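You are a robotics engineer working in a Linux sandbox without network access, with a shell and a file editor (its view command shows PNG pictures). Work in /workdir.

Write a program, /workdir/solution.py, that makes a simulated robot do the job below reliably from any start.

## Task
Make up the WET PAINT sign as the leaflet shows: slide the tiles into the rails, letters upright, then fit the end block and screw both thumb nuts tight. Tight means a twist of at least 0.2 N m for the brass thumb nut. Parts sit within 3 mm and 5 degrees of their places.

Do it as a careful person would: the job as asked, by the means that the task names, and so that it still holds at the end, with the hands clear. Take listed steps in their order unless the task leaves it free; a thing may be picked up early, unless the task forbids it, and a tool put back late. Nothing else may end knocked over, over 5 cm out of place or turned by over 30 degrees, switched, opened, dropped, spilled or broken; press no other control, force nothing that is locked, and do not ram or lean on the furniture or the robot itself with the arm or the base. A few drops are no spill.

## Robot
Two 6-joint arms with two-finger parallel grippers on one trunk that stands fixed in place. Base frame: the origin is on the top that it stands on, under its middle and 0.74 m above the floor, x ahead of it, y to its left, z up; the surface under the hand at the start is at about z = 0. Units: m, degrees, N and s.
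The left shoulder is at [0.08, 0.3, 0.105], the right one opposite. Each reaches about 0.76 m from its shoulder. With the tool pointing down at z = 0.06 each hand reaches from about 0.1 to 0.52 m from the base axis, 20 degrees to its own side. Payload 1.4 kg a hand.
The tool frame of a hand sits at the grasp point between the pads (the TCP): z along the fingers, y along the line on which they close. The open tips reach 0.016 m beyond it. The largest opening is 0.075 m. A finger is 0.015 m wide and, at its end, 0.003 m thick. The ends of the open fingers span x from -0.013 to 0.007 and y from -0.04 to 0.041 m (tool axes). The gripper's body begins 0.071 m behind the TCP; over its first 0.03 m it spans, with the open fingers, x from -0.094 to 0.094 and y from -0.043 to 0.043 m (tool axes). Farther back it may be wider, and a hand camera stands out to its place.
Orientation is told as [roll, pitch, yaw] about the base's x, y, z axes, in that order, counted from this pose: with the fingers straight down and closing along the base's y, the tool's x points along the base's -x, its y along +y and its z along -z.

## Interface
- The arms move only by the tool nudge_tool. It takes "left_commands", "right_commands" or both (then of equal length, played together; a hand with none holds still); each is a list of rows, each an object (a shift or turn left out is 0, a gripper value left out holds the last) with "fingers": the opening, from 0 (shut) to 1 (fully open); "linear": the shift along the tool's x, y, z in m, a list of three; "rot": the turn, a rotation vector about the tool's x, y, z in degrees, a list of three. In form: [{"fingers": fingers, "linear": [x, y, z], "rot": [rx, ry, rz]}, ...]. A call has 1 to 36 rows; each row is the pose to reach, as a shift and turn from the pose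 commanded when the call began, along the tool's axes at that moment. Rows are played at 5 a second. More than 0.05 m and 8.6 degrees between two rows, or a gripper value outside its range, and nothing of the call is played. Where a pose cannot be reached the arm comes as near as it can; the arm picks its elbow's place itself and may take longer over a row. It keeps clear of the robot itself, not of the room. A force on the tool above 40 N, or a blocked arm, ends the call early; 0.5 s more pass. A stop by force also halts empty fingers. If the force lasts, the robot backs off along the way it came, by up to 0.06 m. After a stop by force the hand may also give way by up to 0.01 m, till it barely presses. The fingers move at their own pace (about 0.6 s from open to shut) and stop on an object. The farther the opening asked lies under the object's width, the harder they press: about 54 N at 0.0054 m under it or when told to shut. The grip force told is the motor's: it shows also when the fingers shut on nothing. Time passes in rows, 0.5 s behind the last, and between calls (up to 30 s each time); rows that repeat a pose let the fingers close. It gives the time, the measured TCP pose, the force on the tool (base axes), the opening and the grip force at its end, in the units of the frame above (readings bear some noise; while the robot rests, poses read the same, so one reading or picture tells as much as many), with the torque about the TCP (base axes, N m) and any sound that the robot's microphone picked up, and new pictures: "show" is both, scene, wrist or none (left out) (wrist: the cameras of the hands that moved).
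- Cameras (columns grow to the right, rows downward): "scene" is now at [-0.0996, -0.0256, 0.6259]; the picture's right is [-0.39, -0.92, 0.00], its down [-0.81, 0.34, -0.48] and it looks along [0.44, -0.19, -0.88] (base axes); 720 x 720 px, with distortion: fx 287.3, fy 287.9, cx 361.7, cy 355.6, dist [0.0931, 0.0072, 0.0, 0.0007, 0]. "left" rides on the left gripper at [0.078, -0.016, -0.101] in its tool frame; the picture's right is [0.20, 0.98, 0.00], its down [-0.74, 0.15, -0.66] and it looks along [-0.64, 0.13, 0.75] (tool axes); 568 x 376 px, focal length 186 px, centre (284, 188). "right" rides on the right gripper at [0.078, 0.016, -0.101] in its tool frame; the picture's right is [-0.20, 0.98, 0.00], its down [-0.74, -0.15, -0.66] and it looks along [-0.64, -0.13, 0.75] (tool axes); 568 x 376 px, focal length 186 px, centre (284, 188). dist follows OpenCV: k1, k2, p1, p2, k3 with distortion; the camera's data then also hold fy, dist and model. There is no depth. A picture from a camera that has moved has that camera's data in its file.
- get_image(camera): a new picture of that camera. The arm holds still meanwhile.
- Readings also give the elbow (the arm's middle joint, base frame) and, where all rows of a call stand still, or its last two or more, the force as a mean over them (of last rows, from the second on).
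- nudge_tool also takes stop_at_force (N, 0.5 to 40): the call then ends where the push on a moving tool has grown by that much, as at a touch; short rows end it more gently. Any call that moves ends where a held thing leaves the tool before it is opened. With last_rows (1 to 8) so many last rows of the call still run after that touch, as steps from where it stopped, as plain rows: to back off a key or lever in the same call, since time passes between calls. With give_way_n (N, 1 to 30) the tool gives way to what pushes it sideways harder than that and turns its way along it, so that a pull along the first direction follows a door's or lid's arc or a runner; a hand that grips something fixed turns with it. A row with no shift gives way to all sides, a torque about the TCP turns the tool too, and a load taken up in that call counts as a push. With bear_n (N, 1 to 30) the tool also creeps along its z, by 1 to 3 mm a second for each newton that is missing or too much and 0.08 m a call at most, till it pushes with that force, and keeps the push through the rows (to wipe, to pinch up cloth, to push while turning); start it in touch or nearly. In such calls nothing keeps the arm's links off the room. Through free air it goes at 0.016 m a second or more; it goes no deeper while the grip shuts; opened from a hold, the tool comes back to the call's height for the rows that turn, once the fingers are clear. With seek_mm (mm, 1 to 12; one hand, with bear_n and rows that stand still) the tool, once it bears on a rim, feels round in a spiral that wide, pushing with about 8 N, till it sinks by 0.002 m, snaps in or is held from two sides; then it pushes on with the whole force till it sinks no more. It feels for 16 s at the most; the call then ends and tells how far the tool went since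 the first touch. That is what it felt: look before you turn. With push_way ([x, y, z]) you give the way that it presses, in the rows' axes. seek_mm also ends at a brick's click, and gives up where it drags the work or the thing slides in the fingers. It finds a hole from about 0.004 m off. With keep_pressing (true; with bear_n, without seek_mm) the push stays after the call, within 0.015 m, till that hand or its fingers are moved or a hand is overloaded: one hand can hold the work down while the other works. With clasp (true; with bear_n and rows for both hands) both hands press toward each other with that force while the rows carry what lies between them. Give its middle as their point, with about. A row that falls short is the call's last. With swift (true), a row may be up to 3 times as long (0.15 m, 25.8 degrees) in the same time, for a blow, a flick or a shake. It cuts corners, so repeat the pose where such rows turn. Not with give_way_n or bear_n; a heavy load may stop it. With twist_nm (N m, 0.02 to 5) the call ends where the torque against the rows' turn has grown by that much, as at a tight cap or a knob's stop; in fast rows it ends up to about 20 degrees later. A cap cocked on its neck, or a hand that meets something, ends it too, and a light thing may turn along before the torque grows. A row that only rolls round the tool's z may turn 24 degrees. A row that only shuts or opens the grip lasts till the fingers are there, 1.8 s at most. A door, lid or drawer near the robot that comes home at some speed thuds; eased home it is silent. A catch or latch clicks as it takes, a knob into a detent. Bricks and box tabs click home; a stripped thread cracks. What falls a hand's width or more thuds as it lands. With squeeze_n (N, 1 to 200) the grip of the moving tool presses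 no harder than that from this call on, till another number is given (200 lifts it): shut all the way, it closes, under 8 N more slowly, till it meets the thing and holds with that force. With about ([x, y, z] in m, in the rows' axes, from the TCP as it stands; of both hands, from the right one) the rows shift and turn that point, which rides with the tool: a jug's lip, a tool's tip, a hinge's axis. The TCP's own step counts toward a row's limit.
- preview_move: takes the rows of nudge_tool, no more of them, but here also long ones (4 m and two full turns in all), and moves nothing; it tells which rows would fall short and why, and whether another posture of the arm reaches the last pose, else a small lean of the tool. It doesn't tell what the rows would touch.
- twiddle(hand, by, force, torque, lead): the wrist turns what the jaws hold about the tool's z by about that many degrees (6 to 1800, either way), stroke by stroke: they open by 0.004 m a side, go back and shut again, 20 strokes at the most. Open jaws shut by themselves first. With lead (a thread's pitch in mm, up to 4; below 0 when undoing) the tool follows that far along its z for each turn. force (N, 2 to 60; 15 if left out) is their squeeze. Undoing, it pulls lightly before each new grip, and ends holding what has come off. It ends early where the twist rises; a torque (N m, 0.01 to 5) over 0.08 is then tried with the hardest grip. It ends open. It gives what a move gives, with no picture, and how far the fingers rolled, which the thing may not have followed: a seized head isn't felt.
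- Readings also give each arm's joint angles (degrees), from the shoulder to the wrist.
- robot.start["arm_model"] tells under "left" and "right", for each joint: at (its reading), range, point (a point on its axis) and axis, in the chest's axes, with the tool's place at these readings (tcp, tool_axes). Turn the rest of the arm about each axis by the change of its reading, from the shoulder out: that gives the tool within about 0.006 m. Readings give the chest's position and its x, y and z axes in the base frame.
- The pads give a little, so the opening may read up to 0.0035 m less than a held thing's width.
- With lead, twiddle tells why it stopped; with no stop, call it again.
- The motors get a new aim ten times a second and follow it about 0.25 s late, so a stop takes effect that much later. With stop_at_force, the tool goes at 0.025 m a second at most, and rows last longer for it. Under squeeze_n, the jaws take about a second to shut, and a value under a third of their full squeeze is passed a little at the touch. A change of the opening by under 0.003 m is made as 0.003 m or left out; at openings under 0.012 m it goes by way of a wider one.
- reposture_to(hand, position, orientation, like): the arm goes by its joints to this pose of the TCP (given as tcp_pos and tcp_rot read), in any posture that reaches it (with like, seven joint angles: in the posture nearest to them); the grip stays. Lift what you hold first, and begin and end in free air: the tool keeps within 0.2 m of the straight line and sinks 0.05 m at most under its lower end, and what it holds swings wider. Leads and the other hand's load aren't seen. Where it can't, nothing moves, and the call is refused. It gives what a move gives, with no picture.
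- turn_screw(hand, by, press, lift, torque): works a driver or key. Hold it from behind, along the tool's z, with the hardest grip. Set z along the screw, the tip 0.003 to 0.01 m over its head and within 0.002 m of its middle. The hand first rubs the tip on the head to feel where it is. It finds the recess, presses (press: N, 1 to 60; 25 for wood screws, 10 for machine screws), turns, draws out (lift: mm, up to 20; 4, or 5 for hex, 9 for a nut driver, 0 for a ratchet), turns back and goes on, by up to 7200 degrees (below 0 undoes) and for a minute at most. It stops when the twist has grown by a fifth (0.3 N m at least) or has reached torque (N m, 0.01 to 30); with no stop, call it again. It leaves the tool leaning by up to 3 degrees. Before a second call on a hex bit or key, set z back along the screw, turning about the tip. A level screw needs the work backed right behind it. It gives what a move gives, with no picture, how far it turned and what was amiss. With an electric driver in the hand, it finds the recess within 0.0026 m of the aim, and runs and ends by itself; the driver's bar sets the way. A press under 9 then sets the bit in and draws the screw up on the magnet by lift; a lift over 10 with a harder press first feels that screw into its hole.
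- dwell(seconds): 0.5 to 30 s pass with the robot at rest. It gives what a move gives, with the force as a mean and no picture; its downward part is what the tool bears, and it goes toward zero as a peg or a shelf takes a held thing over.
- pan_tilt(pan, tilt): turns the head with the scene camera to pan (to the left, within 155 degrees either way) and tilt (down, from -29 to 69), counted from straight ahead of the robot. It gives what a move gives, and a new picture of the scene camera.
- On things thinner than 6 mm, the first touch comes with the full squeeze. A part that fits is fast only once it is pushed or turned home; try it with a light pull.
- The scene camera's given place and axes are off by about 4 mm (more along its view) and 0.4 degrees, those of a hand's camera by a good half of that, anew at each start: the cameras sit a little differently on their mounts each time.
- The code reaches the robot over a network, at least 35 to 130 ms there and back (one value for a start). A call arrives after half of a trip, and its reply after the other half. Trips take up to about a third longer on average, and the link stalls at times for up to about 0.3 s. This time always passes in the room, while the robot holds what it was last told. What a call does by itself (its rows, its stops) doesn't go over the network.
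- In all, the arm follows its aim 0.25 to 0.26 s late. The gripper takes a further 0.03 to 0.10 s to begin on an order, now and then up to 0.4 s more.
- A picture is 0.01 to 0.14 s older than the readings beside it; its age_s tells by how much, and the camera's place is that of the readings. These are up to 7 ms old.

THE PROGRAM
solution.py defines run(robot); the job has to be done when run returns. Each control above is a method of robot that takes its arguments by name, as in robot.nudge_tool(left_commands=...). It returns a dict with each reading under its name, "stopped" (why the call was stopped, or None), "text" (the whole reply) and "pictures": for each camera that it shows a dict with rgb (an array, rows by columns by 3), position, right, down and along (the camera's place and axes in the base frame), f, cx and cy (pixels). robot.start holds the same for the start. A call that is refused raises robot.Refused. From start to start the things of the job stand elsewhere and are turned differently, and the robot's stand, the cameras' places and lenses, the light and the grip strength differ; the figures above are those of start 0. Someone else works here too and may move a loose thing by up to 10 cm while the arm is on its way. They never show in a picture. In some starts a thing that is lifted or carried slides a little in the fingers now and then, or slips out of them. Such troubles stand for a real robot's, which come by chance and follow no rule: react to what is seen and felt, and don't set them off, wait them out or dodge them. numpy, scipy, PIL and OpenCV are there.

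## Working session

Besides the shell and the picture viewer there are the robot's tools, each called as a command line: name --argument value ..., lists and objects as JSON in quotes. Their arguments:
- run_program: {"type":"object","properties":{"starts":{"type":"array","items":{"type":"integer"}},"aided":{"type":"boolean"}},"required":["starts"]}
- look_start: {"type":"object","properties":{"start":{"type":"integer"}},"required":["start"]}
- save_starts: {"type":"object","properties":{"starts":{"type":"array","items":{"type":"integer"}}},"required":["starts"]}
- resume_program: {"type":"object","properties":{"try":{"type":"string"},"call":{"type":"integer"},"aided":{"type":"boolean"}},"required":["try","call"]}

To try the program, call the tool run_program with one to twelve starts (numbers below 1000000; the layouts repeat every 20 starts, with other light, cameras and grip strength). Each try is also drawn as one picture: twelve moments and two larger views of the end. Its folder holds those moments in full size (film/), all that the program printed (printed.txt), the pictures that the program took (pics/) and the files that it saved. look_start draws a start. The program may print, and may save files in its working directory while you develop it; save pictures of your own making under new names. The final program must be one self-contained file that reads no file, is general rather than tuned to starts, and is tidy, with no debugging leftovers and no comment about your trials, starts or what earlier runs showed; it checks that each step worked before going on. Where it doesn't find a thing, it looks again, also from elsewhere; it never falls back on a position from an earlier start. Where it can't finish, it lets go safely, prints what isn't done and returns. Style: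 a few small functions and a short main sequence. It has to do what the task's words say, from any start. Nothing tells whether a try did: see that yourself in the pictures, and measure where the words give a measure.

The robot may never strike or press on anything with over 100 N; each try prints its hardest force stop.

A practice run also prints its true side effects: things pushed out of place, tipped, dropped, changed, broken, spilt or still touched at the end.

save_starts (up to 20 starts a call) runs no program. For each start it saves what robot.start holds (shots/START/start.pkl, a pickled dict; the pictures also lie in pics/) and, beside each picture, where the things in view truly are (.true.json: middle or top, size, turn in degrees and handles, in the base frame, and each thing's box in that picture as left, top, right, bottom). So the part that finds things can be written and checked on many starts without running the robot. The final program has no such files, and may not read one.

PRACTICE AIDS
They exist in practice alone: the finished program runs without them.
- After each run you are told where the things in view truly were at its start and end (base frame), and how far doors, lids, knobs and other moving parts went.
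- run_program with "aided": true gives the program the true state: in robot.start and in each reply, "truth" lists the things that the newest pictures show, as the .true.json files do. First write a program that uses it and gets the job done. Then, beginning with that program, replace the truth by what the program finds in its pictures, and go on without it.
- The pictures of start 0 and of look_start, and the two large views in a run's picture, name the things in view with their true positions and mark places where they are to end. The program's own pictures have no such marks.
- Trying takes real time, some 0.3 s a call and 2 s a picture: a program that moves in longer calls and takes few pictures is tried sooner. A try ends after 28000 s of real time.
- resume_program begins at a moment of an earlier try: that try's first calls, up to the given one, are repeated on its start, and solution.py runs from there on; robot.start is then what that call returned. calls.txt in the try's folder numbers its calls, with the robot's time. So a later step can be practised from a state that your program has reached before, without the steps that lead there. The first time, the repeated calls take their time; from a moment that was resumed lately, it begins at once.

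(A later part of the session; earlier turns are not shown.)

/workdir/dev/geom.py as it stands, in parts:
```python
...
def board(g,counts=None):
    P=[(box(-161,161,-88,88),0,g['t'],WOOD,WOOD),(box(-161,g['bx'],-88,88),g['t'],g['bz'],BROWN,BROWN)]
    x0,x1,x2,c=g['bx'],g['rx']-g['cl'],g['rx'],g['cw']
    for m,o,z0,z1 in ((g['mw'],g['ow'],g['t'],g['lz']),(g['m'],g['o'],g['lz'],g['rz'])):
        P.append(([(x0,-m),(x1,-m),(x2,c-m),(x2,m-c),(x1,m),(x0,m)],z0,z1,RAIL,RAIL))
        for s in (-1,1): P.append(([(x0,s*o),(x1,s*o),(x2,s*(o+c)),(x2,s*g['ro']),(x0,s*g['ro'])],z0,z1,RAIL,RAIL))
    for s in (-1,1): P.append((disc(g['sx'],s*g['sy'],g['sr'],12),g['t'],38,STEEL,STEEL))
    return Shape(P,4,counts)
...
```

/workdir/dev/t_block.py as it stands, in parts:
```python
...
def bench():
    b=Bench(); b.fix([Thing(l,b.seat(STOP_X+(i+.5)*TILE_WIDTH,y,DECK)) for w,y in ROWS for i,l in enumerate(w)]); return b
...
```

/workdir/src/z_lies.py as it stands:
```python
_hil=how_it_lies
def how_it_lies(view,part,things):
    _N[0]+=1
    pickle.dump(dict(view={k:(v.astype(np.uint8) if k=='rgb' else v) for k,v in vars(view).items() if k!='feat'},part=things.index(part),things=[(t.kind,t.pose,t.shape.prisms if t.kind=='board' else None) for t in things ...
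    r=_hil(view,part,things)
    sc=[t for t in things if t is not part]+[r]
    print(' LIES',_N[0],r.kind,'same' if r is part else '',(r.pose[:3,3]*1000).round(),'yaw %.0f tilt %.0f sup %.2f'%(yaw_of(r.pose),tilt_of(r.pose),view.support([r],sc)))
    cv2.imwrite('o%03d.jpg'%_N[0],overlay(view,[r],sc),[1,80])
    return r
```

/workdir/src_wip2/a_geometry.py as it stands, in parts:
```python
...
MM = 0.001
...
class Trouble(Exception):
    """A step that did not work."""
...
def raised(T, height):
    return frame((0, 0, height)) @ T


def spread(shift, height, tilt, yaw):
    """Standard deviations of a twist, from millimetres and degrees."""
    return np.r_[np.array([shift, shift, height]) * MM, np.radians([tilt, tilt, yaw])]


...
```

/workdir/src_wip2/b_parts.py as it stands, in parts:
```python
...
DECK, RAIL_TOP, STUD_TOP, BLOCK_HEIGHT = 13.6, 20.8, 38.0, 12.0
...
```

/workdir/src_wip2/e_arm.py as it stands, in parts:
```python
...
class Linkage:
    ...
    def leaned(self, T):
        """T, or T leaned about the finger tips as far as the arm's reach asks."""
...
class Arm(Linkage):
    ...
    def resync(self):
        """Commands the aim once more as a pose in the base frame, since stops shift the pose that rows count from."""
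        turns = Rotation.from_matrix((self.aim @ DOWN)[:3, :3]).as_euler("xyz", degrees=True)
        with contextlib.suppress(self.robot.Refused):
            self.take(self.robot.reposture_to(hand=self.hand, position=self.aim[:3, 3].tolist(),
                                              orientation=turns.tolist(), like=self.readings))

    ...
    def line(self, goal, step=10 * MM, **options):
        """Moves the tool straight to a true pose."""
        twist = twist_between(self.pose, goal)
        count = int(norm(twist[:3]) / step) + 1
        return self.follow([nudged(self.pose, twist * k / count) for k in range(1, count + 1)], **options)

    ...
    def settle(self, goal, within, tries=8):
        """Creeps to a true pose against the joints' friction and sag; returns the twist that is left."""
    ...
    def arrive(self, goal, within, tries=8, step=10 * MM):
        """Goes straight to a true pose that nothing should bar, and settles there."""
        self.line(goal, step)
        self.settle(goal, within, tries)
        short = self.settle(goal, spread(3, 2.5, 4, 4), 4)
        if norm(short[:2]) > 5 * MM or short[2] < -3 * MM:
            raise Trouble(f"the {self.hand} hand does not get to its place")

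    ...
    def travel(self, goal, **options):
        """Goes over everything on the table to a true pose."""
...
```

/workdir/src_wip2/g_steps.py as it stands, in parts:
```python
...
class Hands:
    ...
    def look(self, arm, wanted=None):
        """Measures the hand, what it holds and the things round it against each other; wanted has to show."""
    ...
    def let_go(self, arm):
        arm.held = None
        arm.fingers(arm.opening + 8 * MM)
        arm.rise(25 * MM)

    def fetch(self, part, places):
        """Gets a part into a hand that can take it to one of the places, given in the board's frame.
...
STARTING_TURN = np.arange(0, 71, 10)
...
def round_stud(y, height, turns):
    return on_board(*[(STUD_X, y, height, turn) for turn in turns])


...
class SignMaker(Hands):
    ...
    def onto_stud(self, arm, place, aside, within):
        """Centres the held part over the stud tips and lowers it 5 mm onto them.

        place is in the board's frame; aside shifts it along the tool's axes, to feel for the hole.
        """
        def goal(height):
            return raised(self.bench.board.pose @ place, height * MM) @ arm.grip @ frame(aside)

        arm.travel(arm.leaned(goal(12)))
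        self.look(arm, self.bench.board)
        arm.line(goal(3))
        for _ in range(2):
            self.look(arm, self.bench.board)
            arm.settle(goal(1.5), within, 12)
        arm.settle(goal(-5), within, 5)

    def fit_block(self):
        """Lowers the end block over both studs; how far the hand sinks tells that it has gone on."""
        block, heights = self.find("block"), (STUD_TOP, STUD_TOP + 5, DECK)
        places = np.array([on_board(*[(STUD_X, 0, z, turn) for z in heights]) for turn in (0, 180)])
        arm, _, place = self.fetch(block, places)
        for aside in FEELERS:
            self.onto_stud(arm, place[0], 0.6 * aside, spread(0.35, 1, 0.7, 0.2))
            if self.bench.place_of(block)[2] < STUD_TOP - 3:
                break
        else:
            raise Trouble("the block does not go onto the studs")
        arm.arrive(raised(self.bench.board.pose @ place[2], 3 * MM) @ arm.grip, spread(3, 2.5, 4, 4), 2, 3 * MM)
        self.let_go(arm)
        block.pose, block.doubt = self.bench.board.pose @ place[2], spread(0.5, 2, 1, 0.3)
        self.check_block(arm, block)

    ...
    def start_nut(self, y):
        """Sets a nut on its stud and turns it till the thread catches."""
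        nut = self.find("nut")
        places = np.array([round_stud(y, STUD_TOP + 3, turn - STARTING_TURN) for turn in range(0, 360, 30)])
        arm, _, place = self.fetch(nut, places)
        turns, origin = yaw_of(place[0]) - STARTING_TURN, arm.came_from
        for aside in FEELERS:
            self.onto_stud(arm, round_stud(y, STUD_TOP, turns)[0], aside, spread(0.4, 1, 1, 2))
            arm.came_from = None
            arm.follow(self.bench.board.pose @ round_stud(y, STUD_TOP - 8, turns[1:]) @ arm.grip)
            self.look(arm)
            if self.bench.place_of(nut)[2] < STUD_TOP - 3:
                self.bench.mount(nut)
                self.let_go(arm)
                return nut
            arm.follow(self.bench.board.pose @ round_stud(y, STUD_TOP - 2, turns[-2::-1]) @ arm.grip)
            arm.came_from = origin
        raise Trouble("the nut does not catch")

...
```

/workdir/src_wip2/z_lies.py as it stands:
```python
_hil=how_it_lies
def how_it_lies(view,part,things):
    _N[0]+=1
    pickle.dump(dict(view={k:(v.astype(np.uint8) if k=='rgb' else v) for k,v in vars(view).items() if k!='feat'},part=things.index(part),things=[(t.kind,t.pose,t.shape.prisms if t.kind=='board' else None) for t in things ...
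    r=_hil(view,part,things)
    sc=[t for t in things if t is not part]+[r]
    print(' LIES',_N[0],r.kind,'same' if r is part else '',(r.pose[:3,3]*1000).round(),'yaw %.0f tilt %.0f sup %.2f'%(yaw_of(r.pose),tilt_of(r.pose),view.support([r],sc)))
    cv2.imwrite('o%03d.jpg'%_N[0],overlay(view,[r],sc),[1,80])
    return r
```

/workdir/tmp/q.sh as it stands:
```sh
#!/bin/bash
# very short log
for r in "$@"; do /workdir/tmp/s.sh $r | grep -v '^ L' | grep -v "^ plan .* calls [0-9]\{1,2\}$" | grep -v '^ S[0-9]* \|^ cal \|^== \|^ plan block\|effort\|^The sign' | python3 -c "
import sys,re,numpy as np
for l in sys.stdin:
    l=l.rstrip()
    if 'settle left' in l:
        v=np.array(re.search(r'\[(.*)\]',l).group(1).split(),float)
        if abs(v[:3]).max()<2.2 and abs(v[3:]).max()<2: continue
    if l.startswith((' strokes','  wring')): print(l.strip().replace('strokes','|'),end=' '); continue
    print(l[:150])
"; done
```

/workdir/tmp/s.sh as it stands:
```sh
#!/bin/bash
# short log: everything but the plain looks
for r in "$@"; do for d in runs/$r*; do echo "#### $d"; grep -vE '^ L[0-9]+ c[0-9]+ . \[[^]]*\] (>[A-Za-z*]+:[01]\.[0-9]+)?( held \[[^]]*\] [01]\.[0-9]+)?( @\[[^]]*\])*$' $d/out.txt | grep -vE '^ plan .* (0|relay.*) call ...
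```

```bash
cd /workdir && python3 - <<'EOF'
import re
p='src/g_steps.py'; s=open(p).read()
s=s.replace("""        arm.travel(arm.leaned(goal(12)))
        self.look(arm, self.bench.board)
        arm.line(goal(3))
""","""        arm.travel(arm.leaned(goal(12)))
        arm.resync()
        self.look(arm, self.bench.board)
        arm.line(goal(3))
""")
s=s.replace("""        arm.arrive(raised(self.bench.board.pose @ place[2], 3 * MM) @ arm.grip, spread(3, 2.5, 4, 4), 2, 3 * MM)
        self.let_go(arm)
""","""        low = raised(self.bench.board.pose @ place[2], 3 * MM) @ arm.grip
        arm.line(low, 3 * MM)
        if arm.settle(low, spread(3, 2.5, 4, 4), 3)[2] < -5.5 * MM:
            raise Trouble("the block sticks on the studs")
        self.let_go(arm)
""")
s=s.replace("""        places = np.array([round_stud(y, STUD_TOP + 3, turn - STARTING_TURN) for turn in range(0, 360, 30)])
        arm, _, place = self.fetch(nut, places)
""","""        places = np.array([[*round_stud(y, STUD_TOP + 3, [turn]), *round_stud(y, STUD_TOP - 8, turn - STARTING_TURN)]
                           for turn in range(0, 360, 30)])
        arm, _, place = self.fetch(nut, places)
""")
open(p,'w').write(s)
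EOF
diff src_wip2/g_steps.py src/g_steps.py; cat src/z_debug.py | head -120; ./mk.sh z_debug.py z_lies.py
```

```text
341a342
>         arm.resync()
360c361,364
<         arm.arrive(raised(self.bench.board.pose @ place[2], 3 * MM) @ arm.grip, spread(3, 2.5, 4, 4), 2, 3 * MM)
---
>         low = raised(self.bench.board.pose @ place[2], 3 * MM) @ arm.grip
>         arm.line(low, 3 * MM)
>         if arm.settle(low, spread(3, 2.5, 4, 4), 3)[2] < -5.5 * MM:
>             raise Trouble("the block sticks on the studs")
389c393,394
<         places = np.array([round_stud(y, STUD_TOP + 3, turn - STARTING_TURN) for turn in range(0, 360, 30)])
---
>         places = np.array([[*round_stud(y, STUD_TOP + 3, [turn]), *round_stud(y, STUD_TOP - 8, turn - STARTING_TURN)]
>                            for turn in range(0, 360, 30)])


# ---- development only
import pickle, traceback, time as _time
np.set_printoptions(precision=1,suppress=True,linewidth=220)
_N=[0]; _T=[0,None]; _CALLS=[]
def fmt(t): return np.r_[t[:3]*1000,np.degrees(t[3:])]
def overlay(view,things,scenery,sc=2):
    im=cv2.resize(view.rgb[:,:,::-1].astype(np.uint8),None,fx=sc,fy=sc,interpolation=cv2.INTER_CUBIC)
    for t in things:
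        idx,tg,n,st,_=view.edges(t,scenery,2); px=view.project(apply(t.pose,t.shape.points[idx])); off=((tg-px)*n).sum(1)
        for p,o,s in zip(px,off,st):
            x,y=((p+.5)*sc-.5).round().astype(int); im[y:y+2,x:x+2]=(0,255,0) if abs(o)<1.2 and s>.15 else (255,0,255)
    return im
class _Robot:
    def __init__(s,r): s._r=r; s.start=r.start; s.Refused=r.Refused; s.calls=0
    def __getattr__(s,name):
        def call(**k):
            r=getattr(s._r,name)(**k); s.calls+=1; _T[0]=r.get('time',_T[0]); _T[1]=r.get('truth',_T[1]); _T[2:]=[s.calls]
            if name=='nudge_tool' and (r['stopped'] and 'torque grew' not in r['stopped'] or 'out of reach' in r['text']): print('   !! call',s.calls,[l.replace('approached as far as the arm can','').replace('the arm would meet ','')[:200] for l in r['text'].split('\n') if 'stopped' in l or 'out of reach' in l])
            if name=='nudge_tool':
                odd=[l[:200] for l in r['text'].split('\n') if not re.match(r'(time|left.|right.|chest|head pan|$)',l) and 'stopped' not in l and 'out of reach' not in l]
                if odd: print('   !! odd',s.calls,odd)
                _CALLS.append((s.calls,k,r['text']))
            if 'twist_nm' in k: print('   stroke twist',r['left_wrist_torque' if 'left_commands' in k else 'right_wrist_torque'][2])
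            snd=[l for l in r['text'].split('\n') if 'sound' in l or 'heard' in l or 'thud' in l or 'crack' in l]
            if snd: print('   !! sound',s.calls,snd)
            return r
        return call
_view=Arm.view
def _v(self):
    self.last_view=_view(self); return self.last_view
Arm.view=_v
_look=Hands.look
def _l(self,arm,wanted=None):
    p0=arm.pose; g0=arm.grip; _N[0]+=1; ok='FAIL'
    try:
        r=_look(self,arm,wanted); ok=''; return r
    finally:
        v=arm.last_view; near=[t for t in self.bench.things if t is not arm.held]
        sup=[(t,v.support([t],near)) for t in near]
        im=overlay(v,near,near); h=''
        if arm.held:
            v.solids=v.solids[:3]; h=' held %s %.2f'%(fmt(twist_between(inv(g0),inv(arm.grip))),v.support([arm.held],near+[arm.held]) or 0)
            im2=overlay(v,[arm.held],near+[arm.held]); m=(im2[...,1]==255)&(im2[...,0]==0)|(im2[...,1]==0)&(im2[...,0]==255); im[m]=im2[m]
        print(' L%d c%d %s %s%s'%(_N[0],_T[2],arm.hand[0],ok,fmt(twist_between(p0,arm.pose))),' '.join('%s%s:%.2f'%('>'*(t is wanted),t.kind,s) for t,s in sup if (t is wanted or 0<s<.55 and t.kind!='tray'))+h+''.join(' @%s'%np.array(self.bench.place_of(t)) for t in [arm.held]+self.bench.loose+self.bench.fitted[-1:] if t and (t.kind in('nut','block') or t is wanted) and abs(self.bench.place_of(t)[0]-120)<45 and abs(self.bench.place_of(t)[1])<80))
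        cv2.imwrite('o%03d.jpg'%_N[0],im,[1,80])
Hands.look=_l
_pm=plan_move
def plan_move(arms,things,part,places,chance):
    c=_T[2]; arm,grip,op,goal=_pm(arms,things,part,places,chance)
    print(' plan',part.kind,(part.pose[:3,3]*1000).round(),arm.hand,'turn %.0f lean %.0f op %.0f'%(yaw_of(grip@DOWN),tilt_of(grip@DOWN),op*1000),goal if np.ndim(goal)==0 else 'relay %s %.0f'%((goal[:2,3]*1000).round(),yaw_of(goal)),'calls',_T[2]-c)
    return arm,grip,op,goal
_ps=Hands.persist
def _p(self,name,step,*a):
    print('==',name,'t=%.0f call %s'%(_T[0],_T[2:]))
    r=_ps(self,name,step,*a)
    return r
Hands.persist=_p
_sv=Bench.survey
def _s(self,view):
    _N[0]+=1
    try: _sv(self,view)
    finally:
        print(' S%d'%_N[0],' '.join('%s%s:%.2f'%(t.kind,(t.pose[:3,3]*1000).round().astype(int).tolist() if t.kind in('board','nut','block') or t.doubt[2]>MM else '',view.support([t],self.things) or 0) for t in self.things))
        cv2.imwrite('o%03d.jpg'%_N[0],overlay(view,self.things,self.things)[240:1000],[1,85])
Bench.survey=_s
_pst=SignMaker.plan_strokes
def _pp(self,y):
    arm,grip,arc=_pst(self,y); print(' strokes',arm.hand,'lean %.0f'%tilt_of(grip@DOWN),arc[[0,-1]]); return arm,grip,arc
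SignMaker.plan_strokes=_pp
_wr=SignMaker.wring
def _w(self,arm,e):
    m=_wr(self,arm,e); print('  wring %.2f/%.2f'%(m,e)); return m
SignMaker.wring=_w
_st=Arm.settle
def _se(self,goal,within,tries=8):
    c=_T[2]; m=_st(self,goal,within,tries)
    if (abs(m)>within).any(): print('   settle left',fmt(m),_T[2]-c)
    return m
Arm.settle=_se
_cal=Hands.calibrate
def _c(self):
    _cal(self)
    for a in self.arms: print(' cal',a.hand,np.degrees(a.errors[:6]),fmt(a.errors[6:12]),'lens',fmt(twist_between(np.eye(4),a.lens)),'%.2f'%a.lens_support)
Hands.calibrate=_c
_ms=Belief.measure
def _m(self,arm,view,things,wanted,effort):
    if effort: print('   effort',effort)
    return _ms(self,arm,view,things,wanted,effort)
Belief.measure=_m
_run=run
def run(robot):
    with open('out.txt','w') as f, contextlib.redirect_stdout(f):
        t0=_time.time(); _T[2:]=[0]
        try: _run(_Robot(robot))
        except Exception: traceback.print_exc(file=f)
        pickle.dump(_CALLS,open('calls.pkl','wb'))
        print('END t=%.0f calls %d real %.0f'%(_T[0],_T[2],_time.time()-t0))
def assume(m,rows=0,block=False,nuts=()):
    b=m.bench; parts=[Thing(l,b.seat(home_x(i),y,DECK)) for w,y in ROWS[:rows] for i,l in enumerate(w)]
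    if block: parts+=[Thing('block',b.seat(STUD_X,0,DECK))]
    parts+=[Thing('nut',b.seat(STUD_X,y,DECK+BLOCK_HEIGHT)) for y in nuts]; b.fix(parts)
def verbose(robot):
    can=Arm.can
    def c(self,poses,op,mg):
        pm=robot._r.preview_move; txt=[]
        class P:
            def preview_move(s,**k): r=pm(**k); txt.append(r['text']); return r
        old=self.robot; self.robot=P(); ok=can(self,poses,op,mg); self.robot=old
        print(self.hand[0],ok,np.degrees(self.angles(poses[-1])).round().astype(int),(poses[-1][:3,3]*1000).round().astype(int),re.sub(r'(, \d+)+(, \d+)',r'..\2',txt[0])[27:150].replace('\n','|')); return ok
    Arm.can=c
1767 solution.py
```

```bash
cd /workdir && sed -i "s/and 'stopped' not in l and 'out of reach' not in l\]/and 'stopped' not in l and 'out of reach' not in l and 'stops so far' not in l]/" src/z_debug.py && ./mk.sh z_debug.py z_lies.py
```

```text
1767 solution.py
```

run_program --starts '[601,602,605,606,610,611,612,613,614,615,619]'

```text
start 601: the program ran to its end; ended at 1564 s after 815 calls; force stops 0; side effects: none; picture: runs/061_start601/film.png
truly, at the start (base frame, m): railed sign board middle [0.308, -0.21, 0.019], turned 116.0 degrees; diamond tile middle [0.452, 0.074, 0.011], turned -91.0 degrees; letter w tile middle [0.451, -0.458, 0.011], turned -90.0 degrees; letter e tile middle [0.368, 0.166, 0.011], turned -91.0 degrees; letter t tile middle [0.28, 0.077, 0.011], turned -91.0 degrees; diamond tile middle [0.365, -0.534, 0.011], turned -90.0 degrees; letter p tile middle [0.282, 0.167, 0.011], turned -91.0 degrees; letter a tile middle [0.451, -0.533, 0.011], turned -90.0 degrees; letter i tile middle [0.454, 0.164, 0.011], turned -91.0 degrees; letter n tile middle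 [0.366, 0.076, 0.011], turned -91.0 degrees; letter t tile middle [0.365, -0.459, 0.011], turned -90.0 degrees; end block middle [0.395, -0.611, 0.01], turned -90.0 degrees; brass thumb nut middle [0.299, -0.514, 0.011], turned -6.0 degrees; brass thumb nut middle [0.123, -0.431, 0.007], turned 46.0 degrees; end block tray middle [0.365, -0.537, 0.007], turned -90.0 degrees; tile tray middle [0.367, 0.121, 0.007], turned -91.0 degrees
truly, at the end (base frame, m): railed sign board middle [0.307, -0.21, 0.019], turned 116.0 degrees; diamond tile middle [0.315, -0.306, 0.021], turned 116.0 degrees; letter w tile middle [0.295, -0.267, 0.021], turned 116.0 degrees; letter e tile middle [0.275, -0.227, 0.021], turned 116.0 degrees; letter t tile middle [0.256, -0.188, 0.021], turned 116.0 degrees; diamond tile middle [0.236, -0.148, 0.021], turned 116.0 degrees; letter p tile middle [0.379, -0.274, 0.021], turned 116.0 degrees; letter a tile middle [0.359, -0.235, 0.021], turned 116.0 degrees; letter i tile middle [0.34, -0.195, 0.021], turned 116.0 degrees; letter n tile middle [0.32, -0.156, 0.021], turned 116.0 degrees; letter t tile middle [0.301, -0.116, 0.021], turned 116.0 degrees; end block middle [0.246, -0.088, 0.02], turned -64.0 degrees; brass thumb nut middle [0.18, -0.121, 0.033], turned 114.0 degrees; brass thumb nut middle [0.313, -0.055, 0.033], turned -103.0 degrees; end block tray middle [0.365, -0.537, 0.007], turned -90.0 degrees; orange t-shirt middle [0.297, -0.84, 0.035], its own corners (two of the hem, then the upper outer ends) [[0.216, -0.835, 0.002], [0.292, -0.817, 0.001], [0.313, -0.938, 0.001], [0.236, -0.767, 0.003]], the middle of its top edge [0.389, -0.893, 0.002], 17% lying open

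start 602: the program ran to its end; ended at 1598 s after 948 calls; force stops 0; side effects: none; picture: runs/061_start602/film.png
truly, at the start (base frame, m): railed sign board middle [0.362, -0.144, 0.019], turned -104.0 degrees; diamond tile middle [0.45, 0.154, 0.011], turned -95.0 degrees; letter w tile middle [0.396, -0.449, 0.011], turned -76.0 degrees; letter e tile middle [0.371, 0.251, 0.011], turned -95.0 degrees; letter t tile middle [0.278, 0.169, 0.011], turned -95.0 degrees; diamond tile middle [0.331, -0.543, 0.011], turned -76.0 degrees; letter p tile middle [0.286, 0.258, 0.011], turned -95.0 degrees; letter a tile middle [0.414, -0.521, 0.011], turned -76.0 degrees; letter i tile middle [0.457, 0.244, 0.011], turned -95.0 degrees; letter n tile middle [0.364, 0.162, 0.011], turned -95.0 degrees; letter t tile middle [0.312, -0.47, 0.011], turned -76.0 degrees; end block middle [0.379, -0.61, 0.01], turned -76.0 degrees; brass thumb nut middle [0.27, -0.362, 0.007], turned -42.0 degrees; brass thumb nut middle [0.144, -0.313, 0.007], turned -163.0 degrees; tile tray middle [0.368, 0.206, 0.007], turned -95.0 degrees; end block tray middle [0.332, -0.546, 0.007], turned -76.0 degrees
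truly, at the end (base frame, m): railed sign board middle [0.364, -0.144, 0.019], turned -103.0 degrees; diamond tile middle [0.378, -0.237, 0.021], turned -103.0 degrees; letter w tile middle [0.409, -0.109, 0.021], turned -103.0 degrees; letter e tile middle [0.399, -0.152, 0.021], turned -103.0 degrees; letter t tile middle [0.309, -0.221, 0.021], turned -103.0 degrees; diamond tile middle [0.419, -0.066, 0.021], turned -103.0 degrees; letter p tile middle [0.349, -0.049, 0.021], turned -103.0 degrees; letter a tile middle [0.339, -0.092, 0.021], turned -103.0 degrees; letter i tile middle [0.329, -0.135, 0.021], turned -103.0 degrees; letter n tile middle [0.319, -0.178, 0.021], turned -103.0 degrees; letter t tile middle [0.389, -0.194, 0.021], turned -103.0 degrees; end block middle [0.332, -0.278, 0.02], turned -103.0 degrees; brass thumb nut middle [0.405, -0.294, 0.033], turned 3.0 degrees; brass thumb nut middle [0.26, -0.26, 0.033], turned -118.0 degrees; end block tray middle [0.332, -0.546, 0.007], turned -76.0 degrees; orange t-shirt middle [0.297, -0.79, 0.035], its own corners (two of the hem, then the upper outer ends) [[0.216, -0.785, 0.002], [0.292, -0.767, 0.001], [0.313, -0.888, 0.001], [0.236, -0.717, 0.003]], the middle of its top edge [0.389, -0.843, 0.002], 17% lying open

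start 605: the program ran to its end; ended at 1541 s after 841 calls; force stops 0; side effects: none; picture: runs/061_start605/film.png
truly, at the start (base frame, m): railed sign board middle [0.32, -0.156, 0.019], turned -94.0 degrees; diamond tile middle [0.423, 0.16, 0.011], turned -88.0 degrees; letter w tile middle [0.469, -0.461, 0.011], turned -87.0 degrees; letter e tile middle [0.334, 0.247, 0.011], turned -88.0 degrees; letter t tile middle [0.251, 0.153, 0.011], turned -88.0 degrees; diamond tile middle [0.387, -0.54, 0.011], turned -87.0 degrees; letter p tile middle [0.248, 0.243, 0.011], turned -88.0 degrees; letter a tile middle [0.473, -0.535, 0.011], turned -87.0 degrees; letter i tile middle [0.419, 0.25, 0.011], turned -88.0 degrees; letter n tile middle [0.337, 0.157, 0.011], turned -88.0 degrees; letter t tile middle [0.383, -0.465, 0.011], turned -87.0 degrees; end block middle [0.42, -0.615, 0.01], turned -87.0 degrees; brass thumb nut middle [0.302, -0.492, 0.011], turned 51.0 degrees; brass thumb nut middle [0.307, -0.357, 0.007], turned -93.0 degrees; tile tray middle [0.335, 0.202, 0.007], turned -88.0 degrees; end block tray middle [0.387, -0.543, 0.007], turned -87.0 degrees
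truly, at the end (base frame, m): railed sign board middle [0.322, -0.157, 0.019], turned -93.0 degrees; diamond tile middle [0.353, -0.246, 0.021], turned -93.0 degrees; letter w tile middle [0.361, -0.114, 0.021], turned -93.0 degrees; letter e tile middle [0.358, -0.158, 0.021], turned -93.0 degrees; letter t tile middle [0.281, -0.242, 0.021], turned -93.0 degrees; diamond tile middle [0.363, -0.07, 0.021], turned -93.0 degrees; letter p tile middle [0.291, -0.066, 0.021], turned -93.0 degrees; letter a tile middle [0.289, -0.11, 0.021], turned -93.0 degrees; letter i tile middle [0.286, -0.154, 0.021], turned -93.0 degrees; letter n tile middle [0.284, -0.198, 0.021], turned -93.0 degrees; letter t tile middle [0.356, -0.202, 0.021], turned -93.0 degrees; end block middle [0.314, -0.294, 0.02], turned -93.0 degrees; brass thumb nut middle [0.241, -0.289, 0.033], turned 106.0 degrees; brass thumb nut middle [0.389, -0.297, 0.033], turned -37.0 degrees; orange t-shirt middle [0.297, -0.79, 0.035], its own corners (two of the hem, then the upper outer ends) [[0.216, -0.785, 0.002], [0.292, -0.767, 0.001], [0.313, -0.888, 0.001], [0.236, -0.717, 0.003]], the middle of its top edge [0.389, -0.843, 0.002], 17% lying open; end block tray middle [0.387, -0.543, 0.007], turned -87.0 degrees

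start 606: the program ran to its end; ended at 1613 s after 833 calls; force stops 0; side effects: none; picture: runs/061_start606/film.png
truly, at the start (base frame, m): railed sign board middle [0.333, -0.097, 0.019], turned -81.0 degrees; diamond tile middle [0.449, 0.19, 0.011], turned -100.0 degrees; letter w tile middle [0.484, -0.4, 0.011], turned -89.0 degrees; letter e tile middle [0.38, 0.294, 0.011], turned -100.0 degrees; letter t tile middle [0.28, 0.221, 0.011], turned -100.0 degrees; diamond tile middle [0.399, -0.477, 0.011], turned -89.0 degrees; letter p tile middle [0.296, 0.309, 0.011], turned -100.0 degrees; letter a tile middle [0.485, -0.475, 0.011], turned -89.0 degrees; letter i tile middle [0.465, 0.279, 0.011], turned -100.0 degrees; letter n tile middle [0.364, 0.205, 0.011], turned -100.0 degrees; letter t tile middle [0.398, -0.402, 0.011], turned -89.0 degrees; end block middle [0.431, -0.553, 0.01], turned -89.0 degrees; brass thumb nut middle [0.233, -0.313, 0.007], turned 47.0 degrees; brass thumb nut middle [0.286, -0.418, 0.011], turned 158.0 degrees; tile tray middle [0.372, 0.25, 0.007], turned -100.0 degrees; end block tray middle [0.399, -0.48, 0.007], turned -89.0 degrees
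truly, at the end (base frame, m): railed sign board middle [0.334, -0.097, 0.019], turned -80.0 degrees; diamond tile middle [0.385, -0.177, 0.021], turned -80.0 degrees; letter w tile middle [0.363, -0.046, 0.021], turned -80.0 degrees; letter e tile middle [0.37, -0.09, 0.021], turned -80.0 degrees; letter t tile middle [0.313, -0.188, 0.021], turned -80.0 degrees; diamond tile middle [0.355, -0.003, 0.021], turned -80.0 degrees; letter p tile middle [0.284, -0.015, 0.021], turned -80.0 degrees; letter a tile middle [0.292, -0.058, 0.021], turned -80.0 degrees; letter i tile middle [0.299, -0.102, 0.021], turned -80.0 degrees; letter n tile middle [0.306, -0.145, 0.021], turned -80.0 degrees; letter t tile middle [0.377, -0.133, 0.021], turned -80.0 degrees; end block middle [0.357, -0.232, 0.02], turned -80.0 degrees; brass thumb nut middle [0.43, -0.219, 0.033], turned 116.0 degrees; brass thumb nut middle [0.284, -0.244, 0.033], turned -132.0 degrees; orange t-shirt middle [0.297, -0.74, 0.035], its own corners (two of the hem, then the upper outer ends) [[0.216, -0.735, 0.002], [0.292, -0.717, 0.001], [0.313, -0.838, 0.001], [0.236, -0.667, 0.003]], the middle of its top edge [0.389, -0.793, 0.002], 17% lying open; end block tray middle [0.399, -0.48, 0.007], turned -89.0 degrees

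start 610: the program ran to its end; ended at 1785 s after 924 calls; force stops 0; side effects: none; picture: runs/061_start610/film.png
truly, at the start (base frame, m): railed sign board middle [0.261, 0.027, 0.019], turned -21.0 degrees; diamond tile middle [0.424, 0.315, 0.011], turned -87.0 degrees; letter w tile middle [0.429, -0.275, 0.011], turned -90.0 degrees; letter e tile middle [0.333, 0.4, 0.011], turned -87.0 degrees; letter t tile middle [0.252, 0.305, 0.011], turned -87.0 degrees; diamond tile middle [0.343, -0.35, 0.011], turned -90.0 degrees; letter p tile middle [0.247, 0.395, 0.011], turned -87.0 degrees; letter a tile middle [0.429, -0.35, 0.011], turned -90.0 degrees; letter i tile middle [0.419, 0.405, 0.011], turned -87.0 degrees; letter n tile middle [0.338, 0.31, 0.011], turned -87.0 degrees; letter t tile middle [0.343, -0.275, 0.011], turned -90.0 degrees; end block middle [0.372, -0.427, 0.01], turned -90.0 degrees; brass thumb nut middle [0.152, -0.161, 0.007], turned -83.0 degrees; brass thumb nut middle [0.189, -0.243, 0.007], turned 166.0 degrees; tile tray middle [0.335, 0.355, 0.007], turned -87.0 degrees; end block tray middle [0.343, -0.353, 0.007], turned -90.0 degrees
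truly, at the end (base frame, m): railed sign board middle [0.262, 0.027, 0.019], turned -21.0 degrees; diamond tile middle [0.356, 0.029, 0.021], turned -21.0 degrees; letter w tile middle [0.233, 0.077, 0.021], turned -21.0 degrees; letter e tile middle [0.274, 0.061, 0.021], turned -21.0 degrees; letter t tile middle [0.33, -0.037, 0.021], turned -21.0 degrees; diamond tile middle [0.192, 0.093, 0.021], turned -21.0 degrees; letter p tile middle [0.166, 0.026, 0.021], turned -21.0 degrees; letter a tile middle [0.207, 0.01, 0.021], turned -21.0 degrees; letter i tile middle [0.248, -0.006, 0.021], turned -21.0 degrees; letter n tile middle [0.289, -0.022, 0.021], turned -21.0 degrees; letter t tile middle [0.315, 0.045, 0.021], turned -21.0 degrees; end block middle [0.389, -0.022, 0.02], turned -21.0 degrees; brass thumb nut middle [0.416, 0.047, 0.033], turned -71.0 degrees; brass thumb nut middle [0.363, -0.091, 0.033], turned -69.0 degrees; orange t-shirt middle [0.297, -0.64, 0.035], its own corners (two of the hem, then the upper outer ends) [[0.216, -0.635, 0.002], [0.292, -0.617, 0.001], [0.313, -0.738, 0.001], [0.236, -0.567, 0.003]], the middle of its top edge [0.389, -0.693, 0.002], 17% lying open; tile tray middle [0.335, 0.355, 0.007], turned -87.0 degrees

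start 611: the program ran to its end; ended at 1615 s after 852 calls; force stops 0; side effects: none; picture: runs/061_start611/film.png
truly, at the start (base frame, m): railed sign board middle [0.304, -0.133, 0.019], turned -105.0 degrees; diamond tile middle [0.443, 0.147, 0.011], turned -94.0 degrees; letter w tile middle [0.414, -0.374, 0.011], turned -84.0 degrees; letter e tile middle [0.363, 0.243, 0.011], turned -94.0 degrees; letter t tile middle [0.272, 0.159, 0.011], turned -94.0 degrees; diamond tile middle [0.337, -0.459, 0.011], turned -84.0 degrees; letter p tile middle [0.278, 0.249, 0.011], turned -94.0 degrees; letter a tile middle [0.422, -0.449, 0.011], turned -84.0 degrees; letter i tile middle [0.449, 0.237, 0.011], turned -94.0 degrees; letter n tile middle [0.358, 0.153, 0.011], turned -94.0 degrees; letter t tile middle [0.329, -0.384, 0.011], turned -84.0 degrees; end block middle [0.376, -0.532, 0.01], turned -84.0 degrees; brass thumb nut middle [0.234, -0.379, 0.011], turned 81.0 degrees; tile tray middle [0.361, 0.198, 0.007], turned -94.0 degrees; end block tray middle [0.337, -0.462, 0.007], turned -84.0 degrees; wet paint sign leaflet middle [0.631, -0.107, 0.133], turned -90.0 degrees
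truly, at the end (base frame, m): railed sign board middle [0.306, -0.137, 0.019], turned -104.0 degrees; diamond tile middle [0.32, -0.23, 0.021], turned -104.0 degrees; letter w tile middle [0.352, -0.102, 0.021], turned -104.0 degrees; letter e tile middle [0.342, -0.145, 0.021], turned -104.0 degrees; letter t tile middle [0.25, -0.213, 0.021], turned -104.0 degrees; diamond tile middle [0.363, -0.059, 0.021], turned -104.0 degrees; letter p tile middle [0.293, -0.042, 0.021], turned -104.0 degrees; letter a tile middle [0.282, -0.085, 0.021], turned -104.0 degrees; letter i tile middle [0.272, -0.127, 0.021], turned -104.0 degrees; letter n tile middle [0.261, -0.17, 0.021], turned -104.0 degrees; letter t tile middle [0.331, -0.187, 0.021], turned -104.0 degrees; end block middle [0.274, -0.27, 0.02], turned -104.0 degrees; brass thumb nut middle [0.345, -0.287, 0.033], turned 112.0 degrees; brass thumb nut middle [0.201, -0.251, 0.033], turned -3.0 degrees; orange t-shirt middle [0.297, -0.74, 0.035], its own corners (two of the hem, then the upper outer ends) [[0.216, -0.735, 0.002], [0.292, -0.717, 0.001], [0.313, -0.838, 0.001], [0.236, -0.667, 0.003]], the middle of its top edge [0.389, -0.793, 0.002], 17% lying open; end block tray middle [0.337, -0.462, 0.007], turned -84.0 degrees

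start 612: the program ran to its end; ended at 1572 s after 802 calls; force stops 0; side effects: none; picture: runs/061_start612/film.png
truly, at the start (base frame, m): railed sign board middle [0.357, -0.235, 0.019], turned -114.0 degrees; diamond tile middle [0.447, 0.086, 0.011], turned -96.0 degrees; letter w tile middle [0.442, -0.481, 0.011], turned -91.0 degrees; letter e tile middle [0.371, 0.185, 0.011], turned -96.0 degrees; letter t tile middle [0.276, 0.105, 0.011], turned -96.0 degrees; diamond tile middle [0.355, -0.555, 0.011], turned -91.0 degrees; letter p tile middle [0.286, 0.195, 0.011], turned -96.0 degrees; letter a tile middle [0.441, -0.556, 0.011], turned -91.0 degrees; letter i tile middle [0.457, 0.175, 0.011], turned -96.0 degrees; letter n tile middle [0.361, 0.096, 0.011], turned -96.0 degrees; letter t tile middle [0.356, -0.48, 0.011], turned -91.0 degrees; end block middle [0.384, -0.632, 0.01], turned -91.0 degrees; brass thumb nut middle [0.289, -0.488, 0.011], turned 160.0 degrees; brass thumb nut middle [0.107, -0.448, 0.007], turned 60.0 degrees; end block tray middle [0.355, -0.558, 0.007], turned -91.0 degrees; tile tray middle [0.366, 0.14, 0.007], turned -96.0 degrees
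truly, at the end (base frame, m): railed sign board middle [0.357, -0.236, 0.019], turned -114.0 degrees; diamond tile middle [0.354, -0.331, 0.021], turned -114.0 degrees; letter w tile middle [0.408, -0.21, 0.021], turned -114.0 degrees; letter e tile middle [0.39, -0.25, 0.021], turned -114.0 degrees; letter t tile middle [0.289, -0.3, 0.021], turned -114.0 degrees; diamond tile middle [0.427, -0.17, 0.021], turned -114.0 degrees; letter p tile middle [0.361, -0.14, 0.021], turned -114.0 degrees; letter a tile middle [0.343, -0.18, 0.021], turned -114.0 degrees; letter i tile middle [0.325, -0.22, 0.021], turned -114.0 degrees; letter n tile middle [0.307, -0.26, 0.021], turned -114.0 degrees; letter t tile middle [0.373, -0.29, 0.021], turned -114.0 degrees; end block middle [0.301, -0.361, 0.02], turned -114.0 degrees; brass thumb nut middle [0.368, -0.391, 0.033], turned -166.0 degrees; brass thumb nut middle [0.234, -0.33, 0.033], turned 89.0 degrees; end block tray middle [0.355, -0.558, 0.007], turned -91.0 degrees; orange t-shirt middle [0.297, -0.84, 0.035], its own corners (two of the hem, then the upper outer ends) [[0.216, -0.835, 0.002], [0.292, -0.817, 0.001], [0.313, -0.938, 0.001], [0.236, -0.767, 0.003]], the middle of its top edge [0.389, -0.893, 0.002], 17% lying open

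start 613: the program ran to its end; ended at 1691 s after 881 calls; force stops 0; side effects: none; picture: runs/061_start613/film.png
truly, at the start (base frame, m): railed sign board middle [0.352, -0.094, 0.019], turned -88.0 degrees; diamond tile middle [0.452, 0.188, 0.011], turned -92.0 degrees; letter w tile middle [0.449, -0.359, 0.011], turned -98.0 degrees; letter e tile middle [0.369, 0.281, 0.011], turned -92.0 degrees; letter t tile middle [0.28, 0.194, 0.011], turned -92.0 degrees; diamond tile middle [0.353, -0.421, 0.011], turned -98.0 degrees; letter p tile middle [0.283, 0.284, 0.011], turned -92.0 degrees; letter a tile middle [0.439, -0.433, 0.011], turned -98.0 degrees; letter i tile middle [0.455, 0.278, 0.011], turned -92.0 degrees; letter n tile middle [0.366, 0.191, 0.011], turned -92.0 degrees; letter t tile middle [0.364, -0.347, 0.011], turned -98.0 degrees; end block middle [0.372, -0.502, 0.01], turned -98.0 degrees; brass thumb nut middle [0.191, -0.237, 0.007], turned 44.0 degrees; brass thumb nut middle [0.264, -0.411, 0.011], turned 82.0 degrees; tile tray middle [0.368, 0.236, 0.007], turned -92.0 degrees; end block tray middle [0.353, -0.424, 0.007], turned -98.0 degrees
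truly, at the end (base frame, m): railed sign board middle [0.354, -0.094, 0.019], turned -87.0 degrees; diamond tile middle [0.394, -0.179, 0.021], turned -87.0 degrees; letter w tile middle [0.388, -0.047, 0.021], turned -87.0 degrees; letter e tile middle [0.39, -0.091, 0.021], turned -87.0 degrees; letter t tile middle [0.323, -0.182, 0.021], turned -87.0 degrees; diamond tile middle [0.385, -0.003, 0.021], turned -87.0 degrees; letter p tile middle [0.314, -0.007, 0.021], turned -87.0 degrees; letter a tile middle [0.316, -0.05, 0.021], turned -87.0 degrees; letter i tile middle [0.318, -0.094, 0.021], turned -87.0 degrees; letter n tile middle [0.32, -0.138, 0.021], turned -87.0 degrees; letter t tile middle [0.392, -0.135, 0.021], turned -87.0 degrees; end block middle [0.361, -0.23, 0.02], turned -87.0 degrees; brass thumb nut middle [0.434, -0.226, 0.033], turned 100.0 degrees; brass thumb nut middle [0.287, -0.234, 0.033], turned 141.0 degrees; orange t-shirt middle [0.297, -0.74, 0.035], its own corners (two of the hem, then the upper outer ends) [[0.216, -0.735, 0.002], [0.292, -0.717, 0.001], [0.313, -0.838, 0.001], [0.236, -0.667, 0.003]], the middle of its top edge [0.389, -0.793, 0.002], 17% lying open; end block tray middle [0.353, -0.424, 0.007], turned -98.0 degrees

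start 614: the program ran to its end; ended at 1527 s after 799 calls; force stops 0; side effects: none; picture: runs/061_start614/film.png
truly, at the start (base frame, m): railed sign board middle [0.351, -0.187, 0.019], turned -91.0 degrees; diamond tile middle [0.41, 0.138, 0.011], turned -82.0 degrees; letter w tile middle [0.466, -0.439, 0.011], turned -84.0 degrees; letter e tile middle [0.313, 0.216, 0.011], turned -82.0 degrees; letter t tile middle [0.239, 0.116, 0.011], turned -82.0 degrees; diamond tile middle [0.389, -0.523, 0.011], turned -84.0 degrees; letter p tile middle [0.227, 0.205, 0.011], turned -82.0 degrees; letter a tile middle [0.474, -0.513, 0.011], turned -84.0 degrees; letter i tile middle [0.398, 0.228, 0.011], turned -82.0 degrees; letter n tile middle [0.324, 0.127, 0.011], turned -82.0 degrees; letter t tile middle [0.381, -0.448, 0.011], turned -84.0 degrees; end block middle [0.427, -0.596, 0.01], turned -84.0 degrees; brass thumb nut middle [0.165, -0.391, 0.007], turned 167.0 degrees; brass thumb nut middle [0.226, -0.319, 0.007], turned -19.0 degrees; tile tray middle [0.318, 0.172, 0.007], turned -82.0 degrees; end block tray middle [0.389, -0.526, 0.007], turned -84.0 degrees
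truly, at the end (base frame, m): railed sign board middle [0.351, -0.188, 0.019], turned -91.0 degrees; diamond tile middle [0.386, -0.276, 0.021], turned -91.0 degrees; letter w tile middle [0.388, -0.143, 0.021], turned -91.0 degrees; letter e tile middle [0.387, -0.187, 0.021], turned -91.0 degrees; letter t tile middle [0.314, -0.274, 0.021], turned -91.0 degrees; diamond tile middle [0.389, -0.099, 0.021], turned -91.0 degrees; letter p tile middle [0.317, -0.098, 0.021], turned -91.0 degrees; letter a tile middle [0.316, -0.142, 0.021], turned -91.0 degrees; letter i tile middle [0.316, -0.186, 0.021], turned -91.0 degrees; letter n tile middle [0.315, -0.23, 0.021], turned -91.0 degrees; letter t tile middle [0.386, -0.231, 0.021], turned -91.0 degrees; end block middle [0.349, -0.325, 0.02], turned -91.0 degrees; brass thumb nut middle [0.275, -0.323, 0.033], turned -140.0 degrees; brass thumb nut middle [0.423, -0.325, 0.033], turned 43.0 degrees; orange t-shirt middle [0.297, -0.79, 0.035], its own corners (two of the hem, then the upper outer ends) [[0.216, -0.785, 0.002], [0.292, -0.767, 0.001], [0.313, -0.888, 0.001], [0.236, -0.717, 0.003]], the middle of its top edge [0.389, -0.843, 0.002], 17% lying open; end block tray middle [0.389, -0.526, 0.007], turned -84.0 degrees

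start 615: the program ran to its end; ended at 1582 s after 805 calls; force stops 0; side effects: none; picture: runs/061_start615/film.png
truly, at the start (base frame, m): railed sign board middle [0.361, -0.089, 0.019], turned -93.0 degrees; diamond tile middle [0.398, 0.186, 0.011], turned -101.0 degrees; letter w tile middle [0.472, -0.393, 0.011], turned -85.0 degrees; letter e tile middle [0.331, 0.291, 0.011], turned -101.0 degrees; letter t tile middle [0.229, 0.22, 0.011], turned -101.0 degrees; diamond tile middle [0.393, -0.475, 0.011], turned -85.0 degrees; letter p tile middle [0.247, 0.308, 0.011], turned -101.0 degrees; letter a tile middle [0.479, -0.468, 0.011], turned -85.0 degrees; letter i tile middle [0.416, 0.274, 0.011], turned -101.0 degrees; letter n tile middle [0.313, 0.203, 0.011], turned -101.0 degrees; letter t tile middle [0.386, -0.4, 0.011], turned -85.0 degrees; end block middle [0.429, -0.549, 0.01], turned -85.0 degrees; brass thumb nut middle [0.159, -0.239, 0.007], turned 120.0 degrees; tile tray middle [0.322, 0.247, 0.007], turned -101.0 degrees; end block tray middle [0.393, -0.478, 0.007], turned -85.0 degrees; orange t-shirt middle [0.297, -0.74, 0.035], its own corners (two of the hem, then the upper outer ends) [[0.216, -0.735, 0.002], [0.292, -0.717, 0.001], [0.313, -0.838, 0.001], [0.236, -0.667, 0.003]], the middle of its top edge [0.389, -0.793, 0.002], 17% lying open
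truly, at the end (base frame, m): railed sign board middle [0.362, -0.089, 0.019], turned -93.0 degrees; diamond tile middle [0.393, -0.178, 0.021], turned -93.0 degrees; letter w tile middle [0.4, -0.046, 0.021], turned -93.0 degrees; letter e tile middle [0.398, -0.09, 0.021], turned -93.0 degrees; letter t tile middle [0.321, -0.174, 0.021], turned -93.0 degrees; diamond tile middle [0.403, -0.002, 0.021], turned -93.0 degrees; letter p tile middle [0.331, 0.002, 0.021], turned -93.0 degrees; letter a tile middle [0.329, -0.042, 0.021], turned -93.0 degrees; letter i tile middle [0.326, -0.086, 0.021], turned -93.0 degrees; letter n tile middle [0.324, -0.13, 0.021], turned -93.0 degrees; letter t tile middle [0.396, -0.134, 0.021], turned -93.0 degrees; end block middle [0.355, -0.226, 0.02], turned -93.0 degrees; brass thumb nut middle [0.429, -0.229, 0.033], turned 177.0 degrees; brass thumb nut middle [0.281, -0.222, 0.033], turned 142.0 degrees; orange t-shirt middle [0.297, -0.74, 0.035], its own corners (two of the hem, then the upper outer ends) [[0.216, -0.735, 0.002], [0.292, -0.717, 0.001], [0.313, -0.838, 0.001], [0.236, -0.667, 0.003]], the middle of its top edge [0.389, -0.793, 0.002], 17% lying open; end block tray middle [0.393, -0.478, 0.007], turned -85.0 degrees

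start 619: the program ran to its end; ended at 1619 s after 834 calls; force stops 0; side effects: none; picture: runs/061_start619/film.png
truly, at the start (base frame, m): railed sign board middle [0.263, -0.023, 0.019], turned -27.0 degrees; diamond tile middle [0.437, 0.287, 0.011], turned -101.0 degrees; letter w tile middle [0.439, -0.3, 0.011], turned -90.0 degrees; letter e tile middle [0.371, 0.393, 0.011], turned -101.0 degrees; letter t tile middle [0.268, 0.322, 0.011], turned -101.0 degrees; diamond tile middle [0.352, -0.374, 0.011], turned -90.0 degrees; letter p tile middle [0.286, 0.41, 0.011], turned -101.0 degrees; letter a tile middle [0.438, -0.375, 0.011], turned -90.0 degrees; letter i tile middle [0.455, 0.376, 0.011], turned -101.0 degrees; letter n tile middle [0.353, 0.305, 0.011], turned -101.0 degrees; letter t tile middle [0.353, -0.299, 0.011], turned -90.0 degrees; end block middle [0.381, -0.451, 0.01], turned -90.0 degrees; brass thumb nut middle [0.247, -0.224, 0.007], turned 31.0 degrees; brass thumb nut middle [0.247, -0.317, 0.011], turned 1.0 degrees; tile tray middle [0.362, 0.349, 0.007], turned -101.0 degrees; end block tray middle [0.352, -0.377, 0.007], turned -90.0 degrees
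truly, at the end (base frame, m): railed sign board middle [0.263, -0.022, 0.019], turned -26.0 degrees; diamond tile middle [0.358, -0.029, 0.021], turned -26.0 degrees; letter w tile middle [0.239, 0.029, 0.021], turned -26.0 degrees; letter e tile middle [0.279, 0.01, 0.021], turned -26.0 degrees; letter t tile middle [0.326, -0.093, 0.021], turned -26.0 degrees; diamond tile middle [0.2, 0.049, 0.021], turned -26.0 degrees; letter p tile middle [0.168, -0.015, 0.021], turned -26.0 degrees; letter a tile middle [0.208, -0.035, 0.021], turned -26.0 degrees; letter i tile middle [0.247, -0.054, 0.021], turned -26.0 degrees; letter n tile middle [0.286, -0.074, 0.021], turned -26.0 degrees; letter t tile middle [0.318, -0.01, 0.021], turned -26.0 degrees; end block middle [0.386, -0.082, 0.02], turned -26.0 degrees; brass thumb nut middle [0.419, -0.017, 0.033], turned -85.0 degrees; brass thumb nut middle [0.353, -0.149, 0.033], turned 125.0 degrees; orange t-shirt middle [0.297, -0.64, 0.035], its own corners (two of the hem, then the upper outer ends) [[0.216, -0.635, 0.002], [0.292, -0.617, 0.001], [0.313, -0.738, 0.001], [0.236, -0.567, 0.003]], the middle of its top edge [0.389, -0.693, 0.002], 17% lying open; end block tray middle [0.352, -0.377, 0.007], turned -90.0 degrees
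```

```bash
cd /workdir && tmp/q.sh 061 | grep -v "stops so far" | cut -c1-200 | head -150; python3 dev/t_leaf.py 061; grep -c "The sign is made up" runs/061*/out.txt
```

```text
#### runs/061_start601
| right lean 0 [  30. -168.] wring 0.33/0.08 wring 0.45/0.08    settle left [-0.4 -0.4 -5.5 -0.1  0.2  0.1] 5
| right lean 0 [  30. -168.] wring 0.65/0.08 wring 0.39/0.08 END t=1564 calls 815 real 1140
#### runs/061_start602
   settle left [-0.5  2.4 -1.3  0.3  0.2  0. ] 2
   settle left [-0.5 -0.3 -4.  -0.   0.2 -0. ] 3
| right lean 0 [195.  -3.] wring 0.45/0.07 wring 0.60/0.07  plan nut [ 146. -308.    0.] right turn 150 lean 16 op 42 0 calls 100
| right lean 0 [210.  12.] wring 0.41/0.08 wring 0.47/0.08 END t=1598 calls 948 real 1262
#### runs/061_start605
| right lean 0 [195.  -3.] wring 0.51/0.08 wring 0.48/0.08 | right lean 0 [180. -18.] wring 0.32/0.06 wring 0.47/0.06 END t=1541 calls 841 real 1248
#### runs/061_start606
| right lean 0 [195.  -3.] wring 0.46/0.06 wring 0.43/0.06 | right lean 0 [180. -18.] wring 0.41/0.06 wring 0.40/0.06 END t=1613 calls 833 real 1246
#### runs/061_start610
tile 1 of PAINT: the P has been moved
tile 3 of PAINT: the I sits badly in the hand
   settle left [-1.4  0.1 -2.6  0.2  0.2  0. ] 8
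tile 5 of PAINT: the tile does not come to lie before its rail
   settle left [ 1.8  0.5  3.5  0.7 -0.9  0. ] 5
| left lean 8 [  75. -123.] wring 0.41/0.07 wring 0.35/0.07 | right lean 0 [150. -48.] wring 0.47/0.09 wring 0.47/0.09 END t=1785 calls 924 real 1342
#### runs/061_start611
| right lean 0 [210.  12.] wring 0.39/0.10 wring 0.51/0.10 | right lean 8 [225.  27.] wring 0.37/0.08 wring 0.48/0.08 END t=1615 calls 852 real 1266
#### runs/061_start612
| right lean 0 [195.  -3.] wring 0.37/0.08 wring 0.44/0.08 | right lean 0 [195.  -3.] wring 0.44/0.08 wring 0.50/0.08 END t=1572 calls 802 real 1212
#### runs/061_start613
   settle left [-1.3 -0.5 -5.  -0.   0.2  0. ] 5
   settle left [-0.1 -0.1 -5.1 -0.  -0.   0. ] 5
   settle left [-1.1 -0.1 -5.5 -0.2  0.2 -0.1] 5
| right lean 0 [195.  -3.] wring 0.43/0.08 wring 0.39/0.08 | right lean 0 [195.  -3.] wring 0.49/0.11 wring 0.46/0.11 END t=1691 calls 881 real 1309
#### runs/061_start614
   settle left [-0.4 -0.1 -4.6 -0.2  0.3  0. ] 5
| right lean 0 [180. -18.] wring 0.52/0.06 wring 0.45/0.06 | right lean 0 [180. -18.] wring 0.44/0.07 wring 0.48/0.07 END t=1527 calls 799 real 1217
#### runs/061_start615
   settle left [-0.1  0.1  2.7 -0.1  0.1 -0.1] 4
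| right lean 0 [195.  -3.] wring 0.44/0.09 wring 0.43/0.09 | right lean 0 [195.  -3.] wring 0.44/0.09 wring 0.49/0.09 END t=1582 calls 805 real 1245
#### runs/061_start619
   settle left [-2.8  0.1 -1.5  0.1  0.3 -0.2] 2
   settle left [-0.7  2.6  0.6  0.5  0.3 -0. ] 2
   settle left [-0.1  0.1 -5.5  0.2 -0.1 -0.1] 5
   settle left [ 0.5 -0.6 -4.4 -0.2  0.1 -0.1] 5
   settle left [ 0.1 -1.4 -5.  -0.3  0.2 -0.1] 5
| right lean 8 [120. -40.] wring 0.45/0.09 wring 0.48/0.09 | right lean 0 [150. -48.] wring 0.43/0.09 wring 0.45/0.09 END t=1619 calls 834 real 1259
061 601:1.00(0,0) 602:1.00(0,0) 605:1.00(0,0) 606:1.00(0,0) 610*:1.00(0,0) 611:1.00(0,0) 612:1.00(0,0) 613:1.00(0,0) 614:1.00(0,0) 615:1.00(0,0) 619:1.00(0,0)
runs/061_start601/out.txt:1
runs/061_start602/out.txt:1
runs/061_start605/out.txt:1
runs/061_start606/out.txt:1
runs/061_start610/out.txt:1
runs/061_start611/out.txt:1
runs/061_start612/out.txt:1
runs/061_start613/out.txt:1
runs/061_start614/out.txt:1
runs/061_start615/out.txt:1
runs/061_start619/out.txt:1
```

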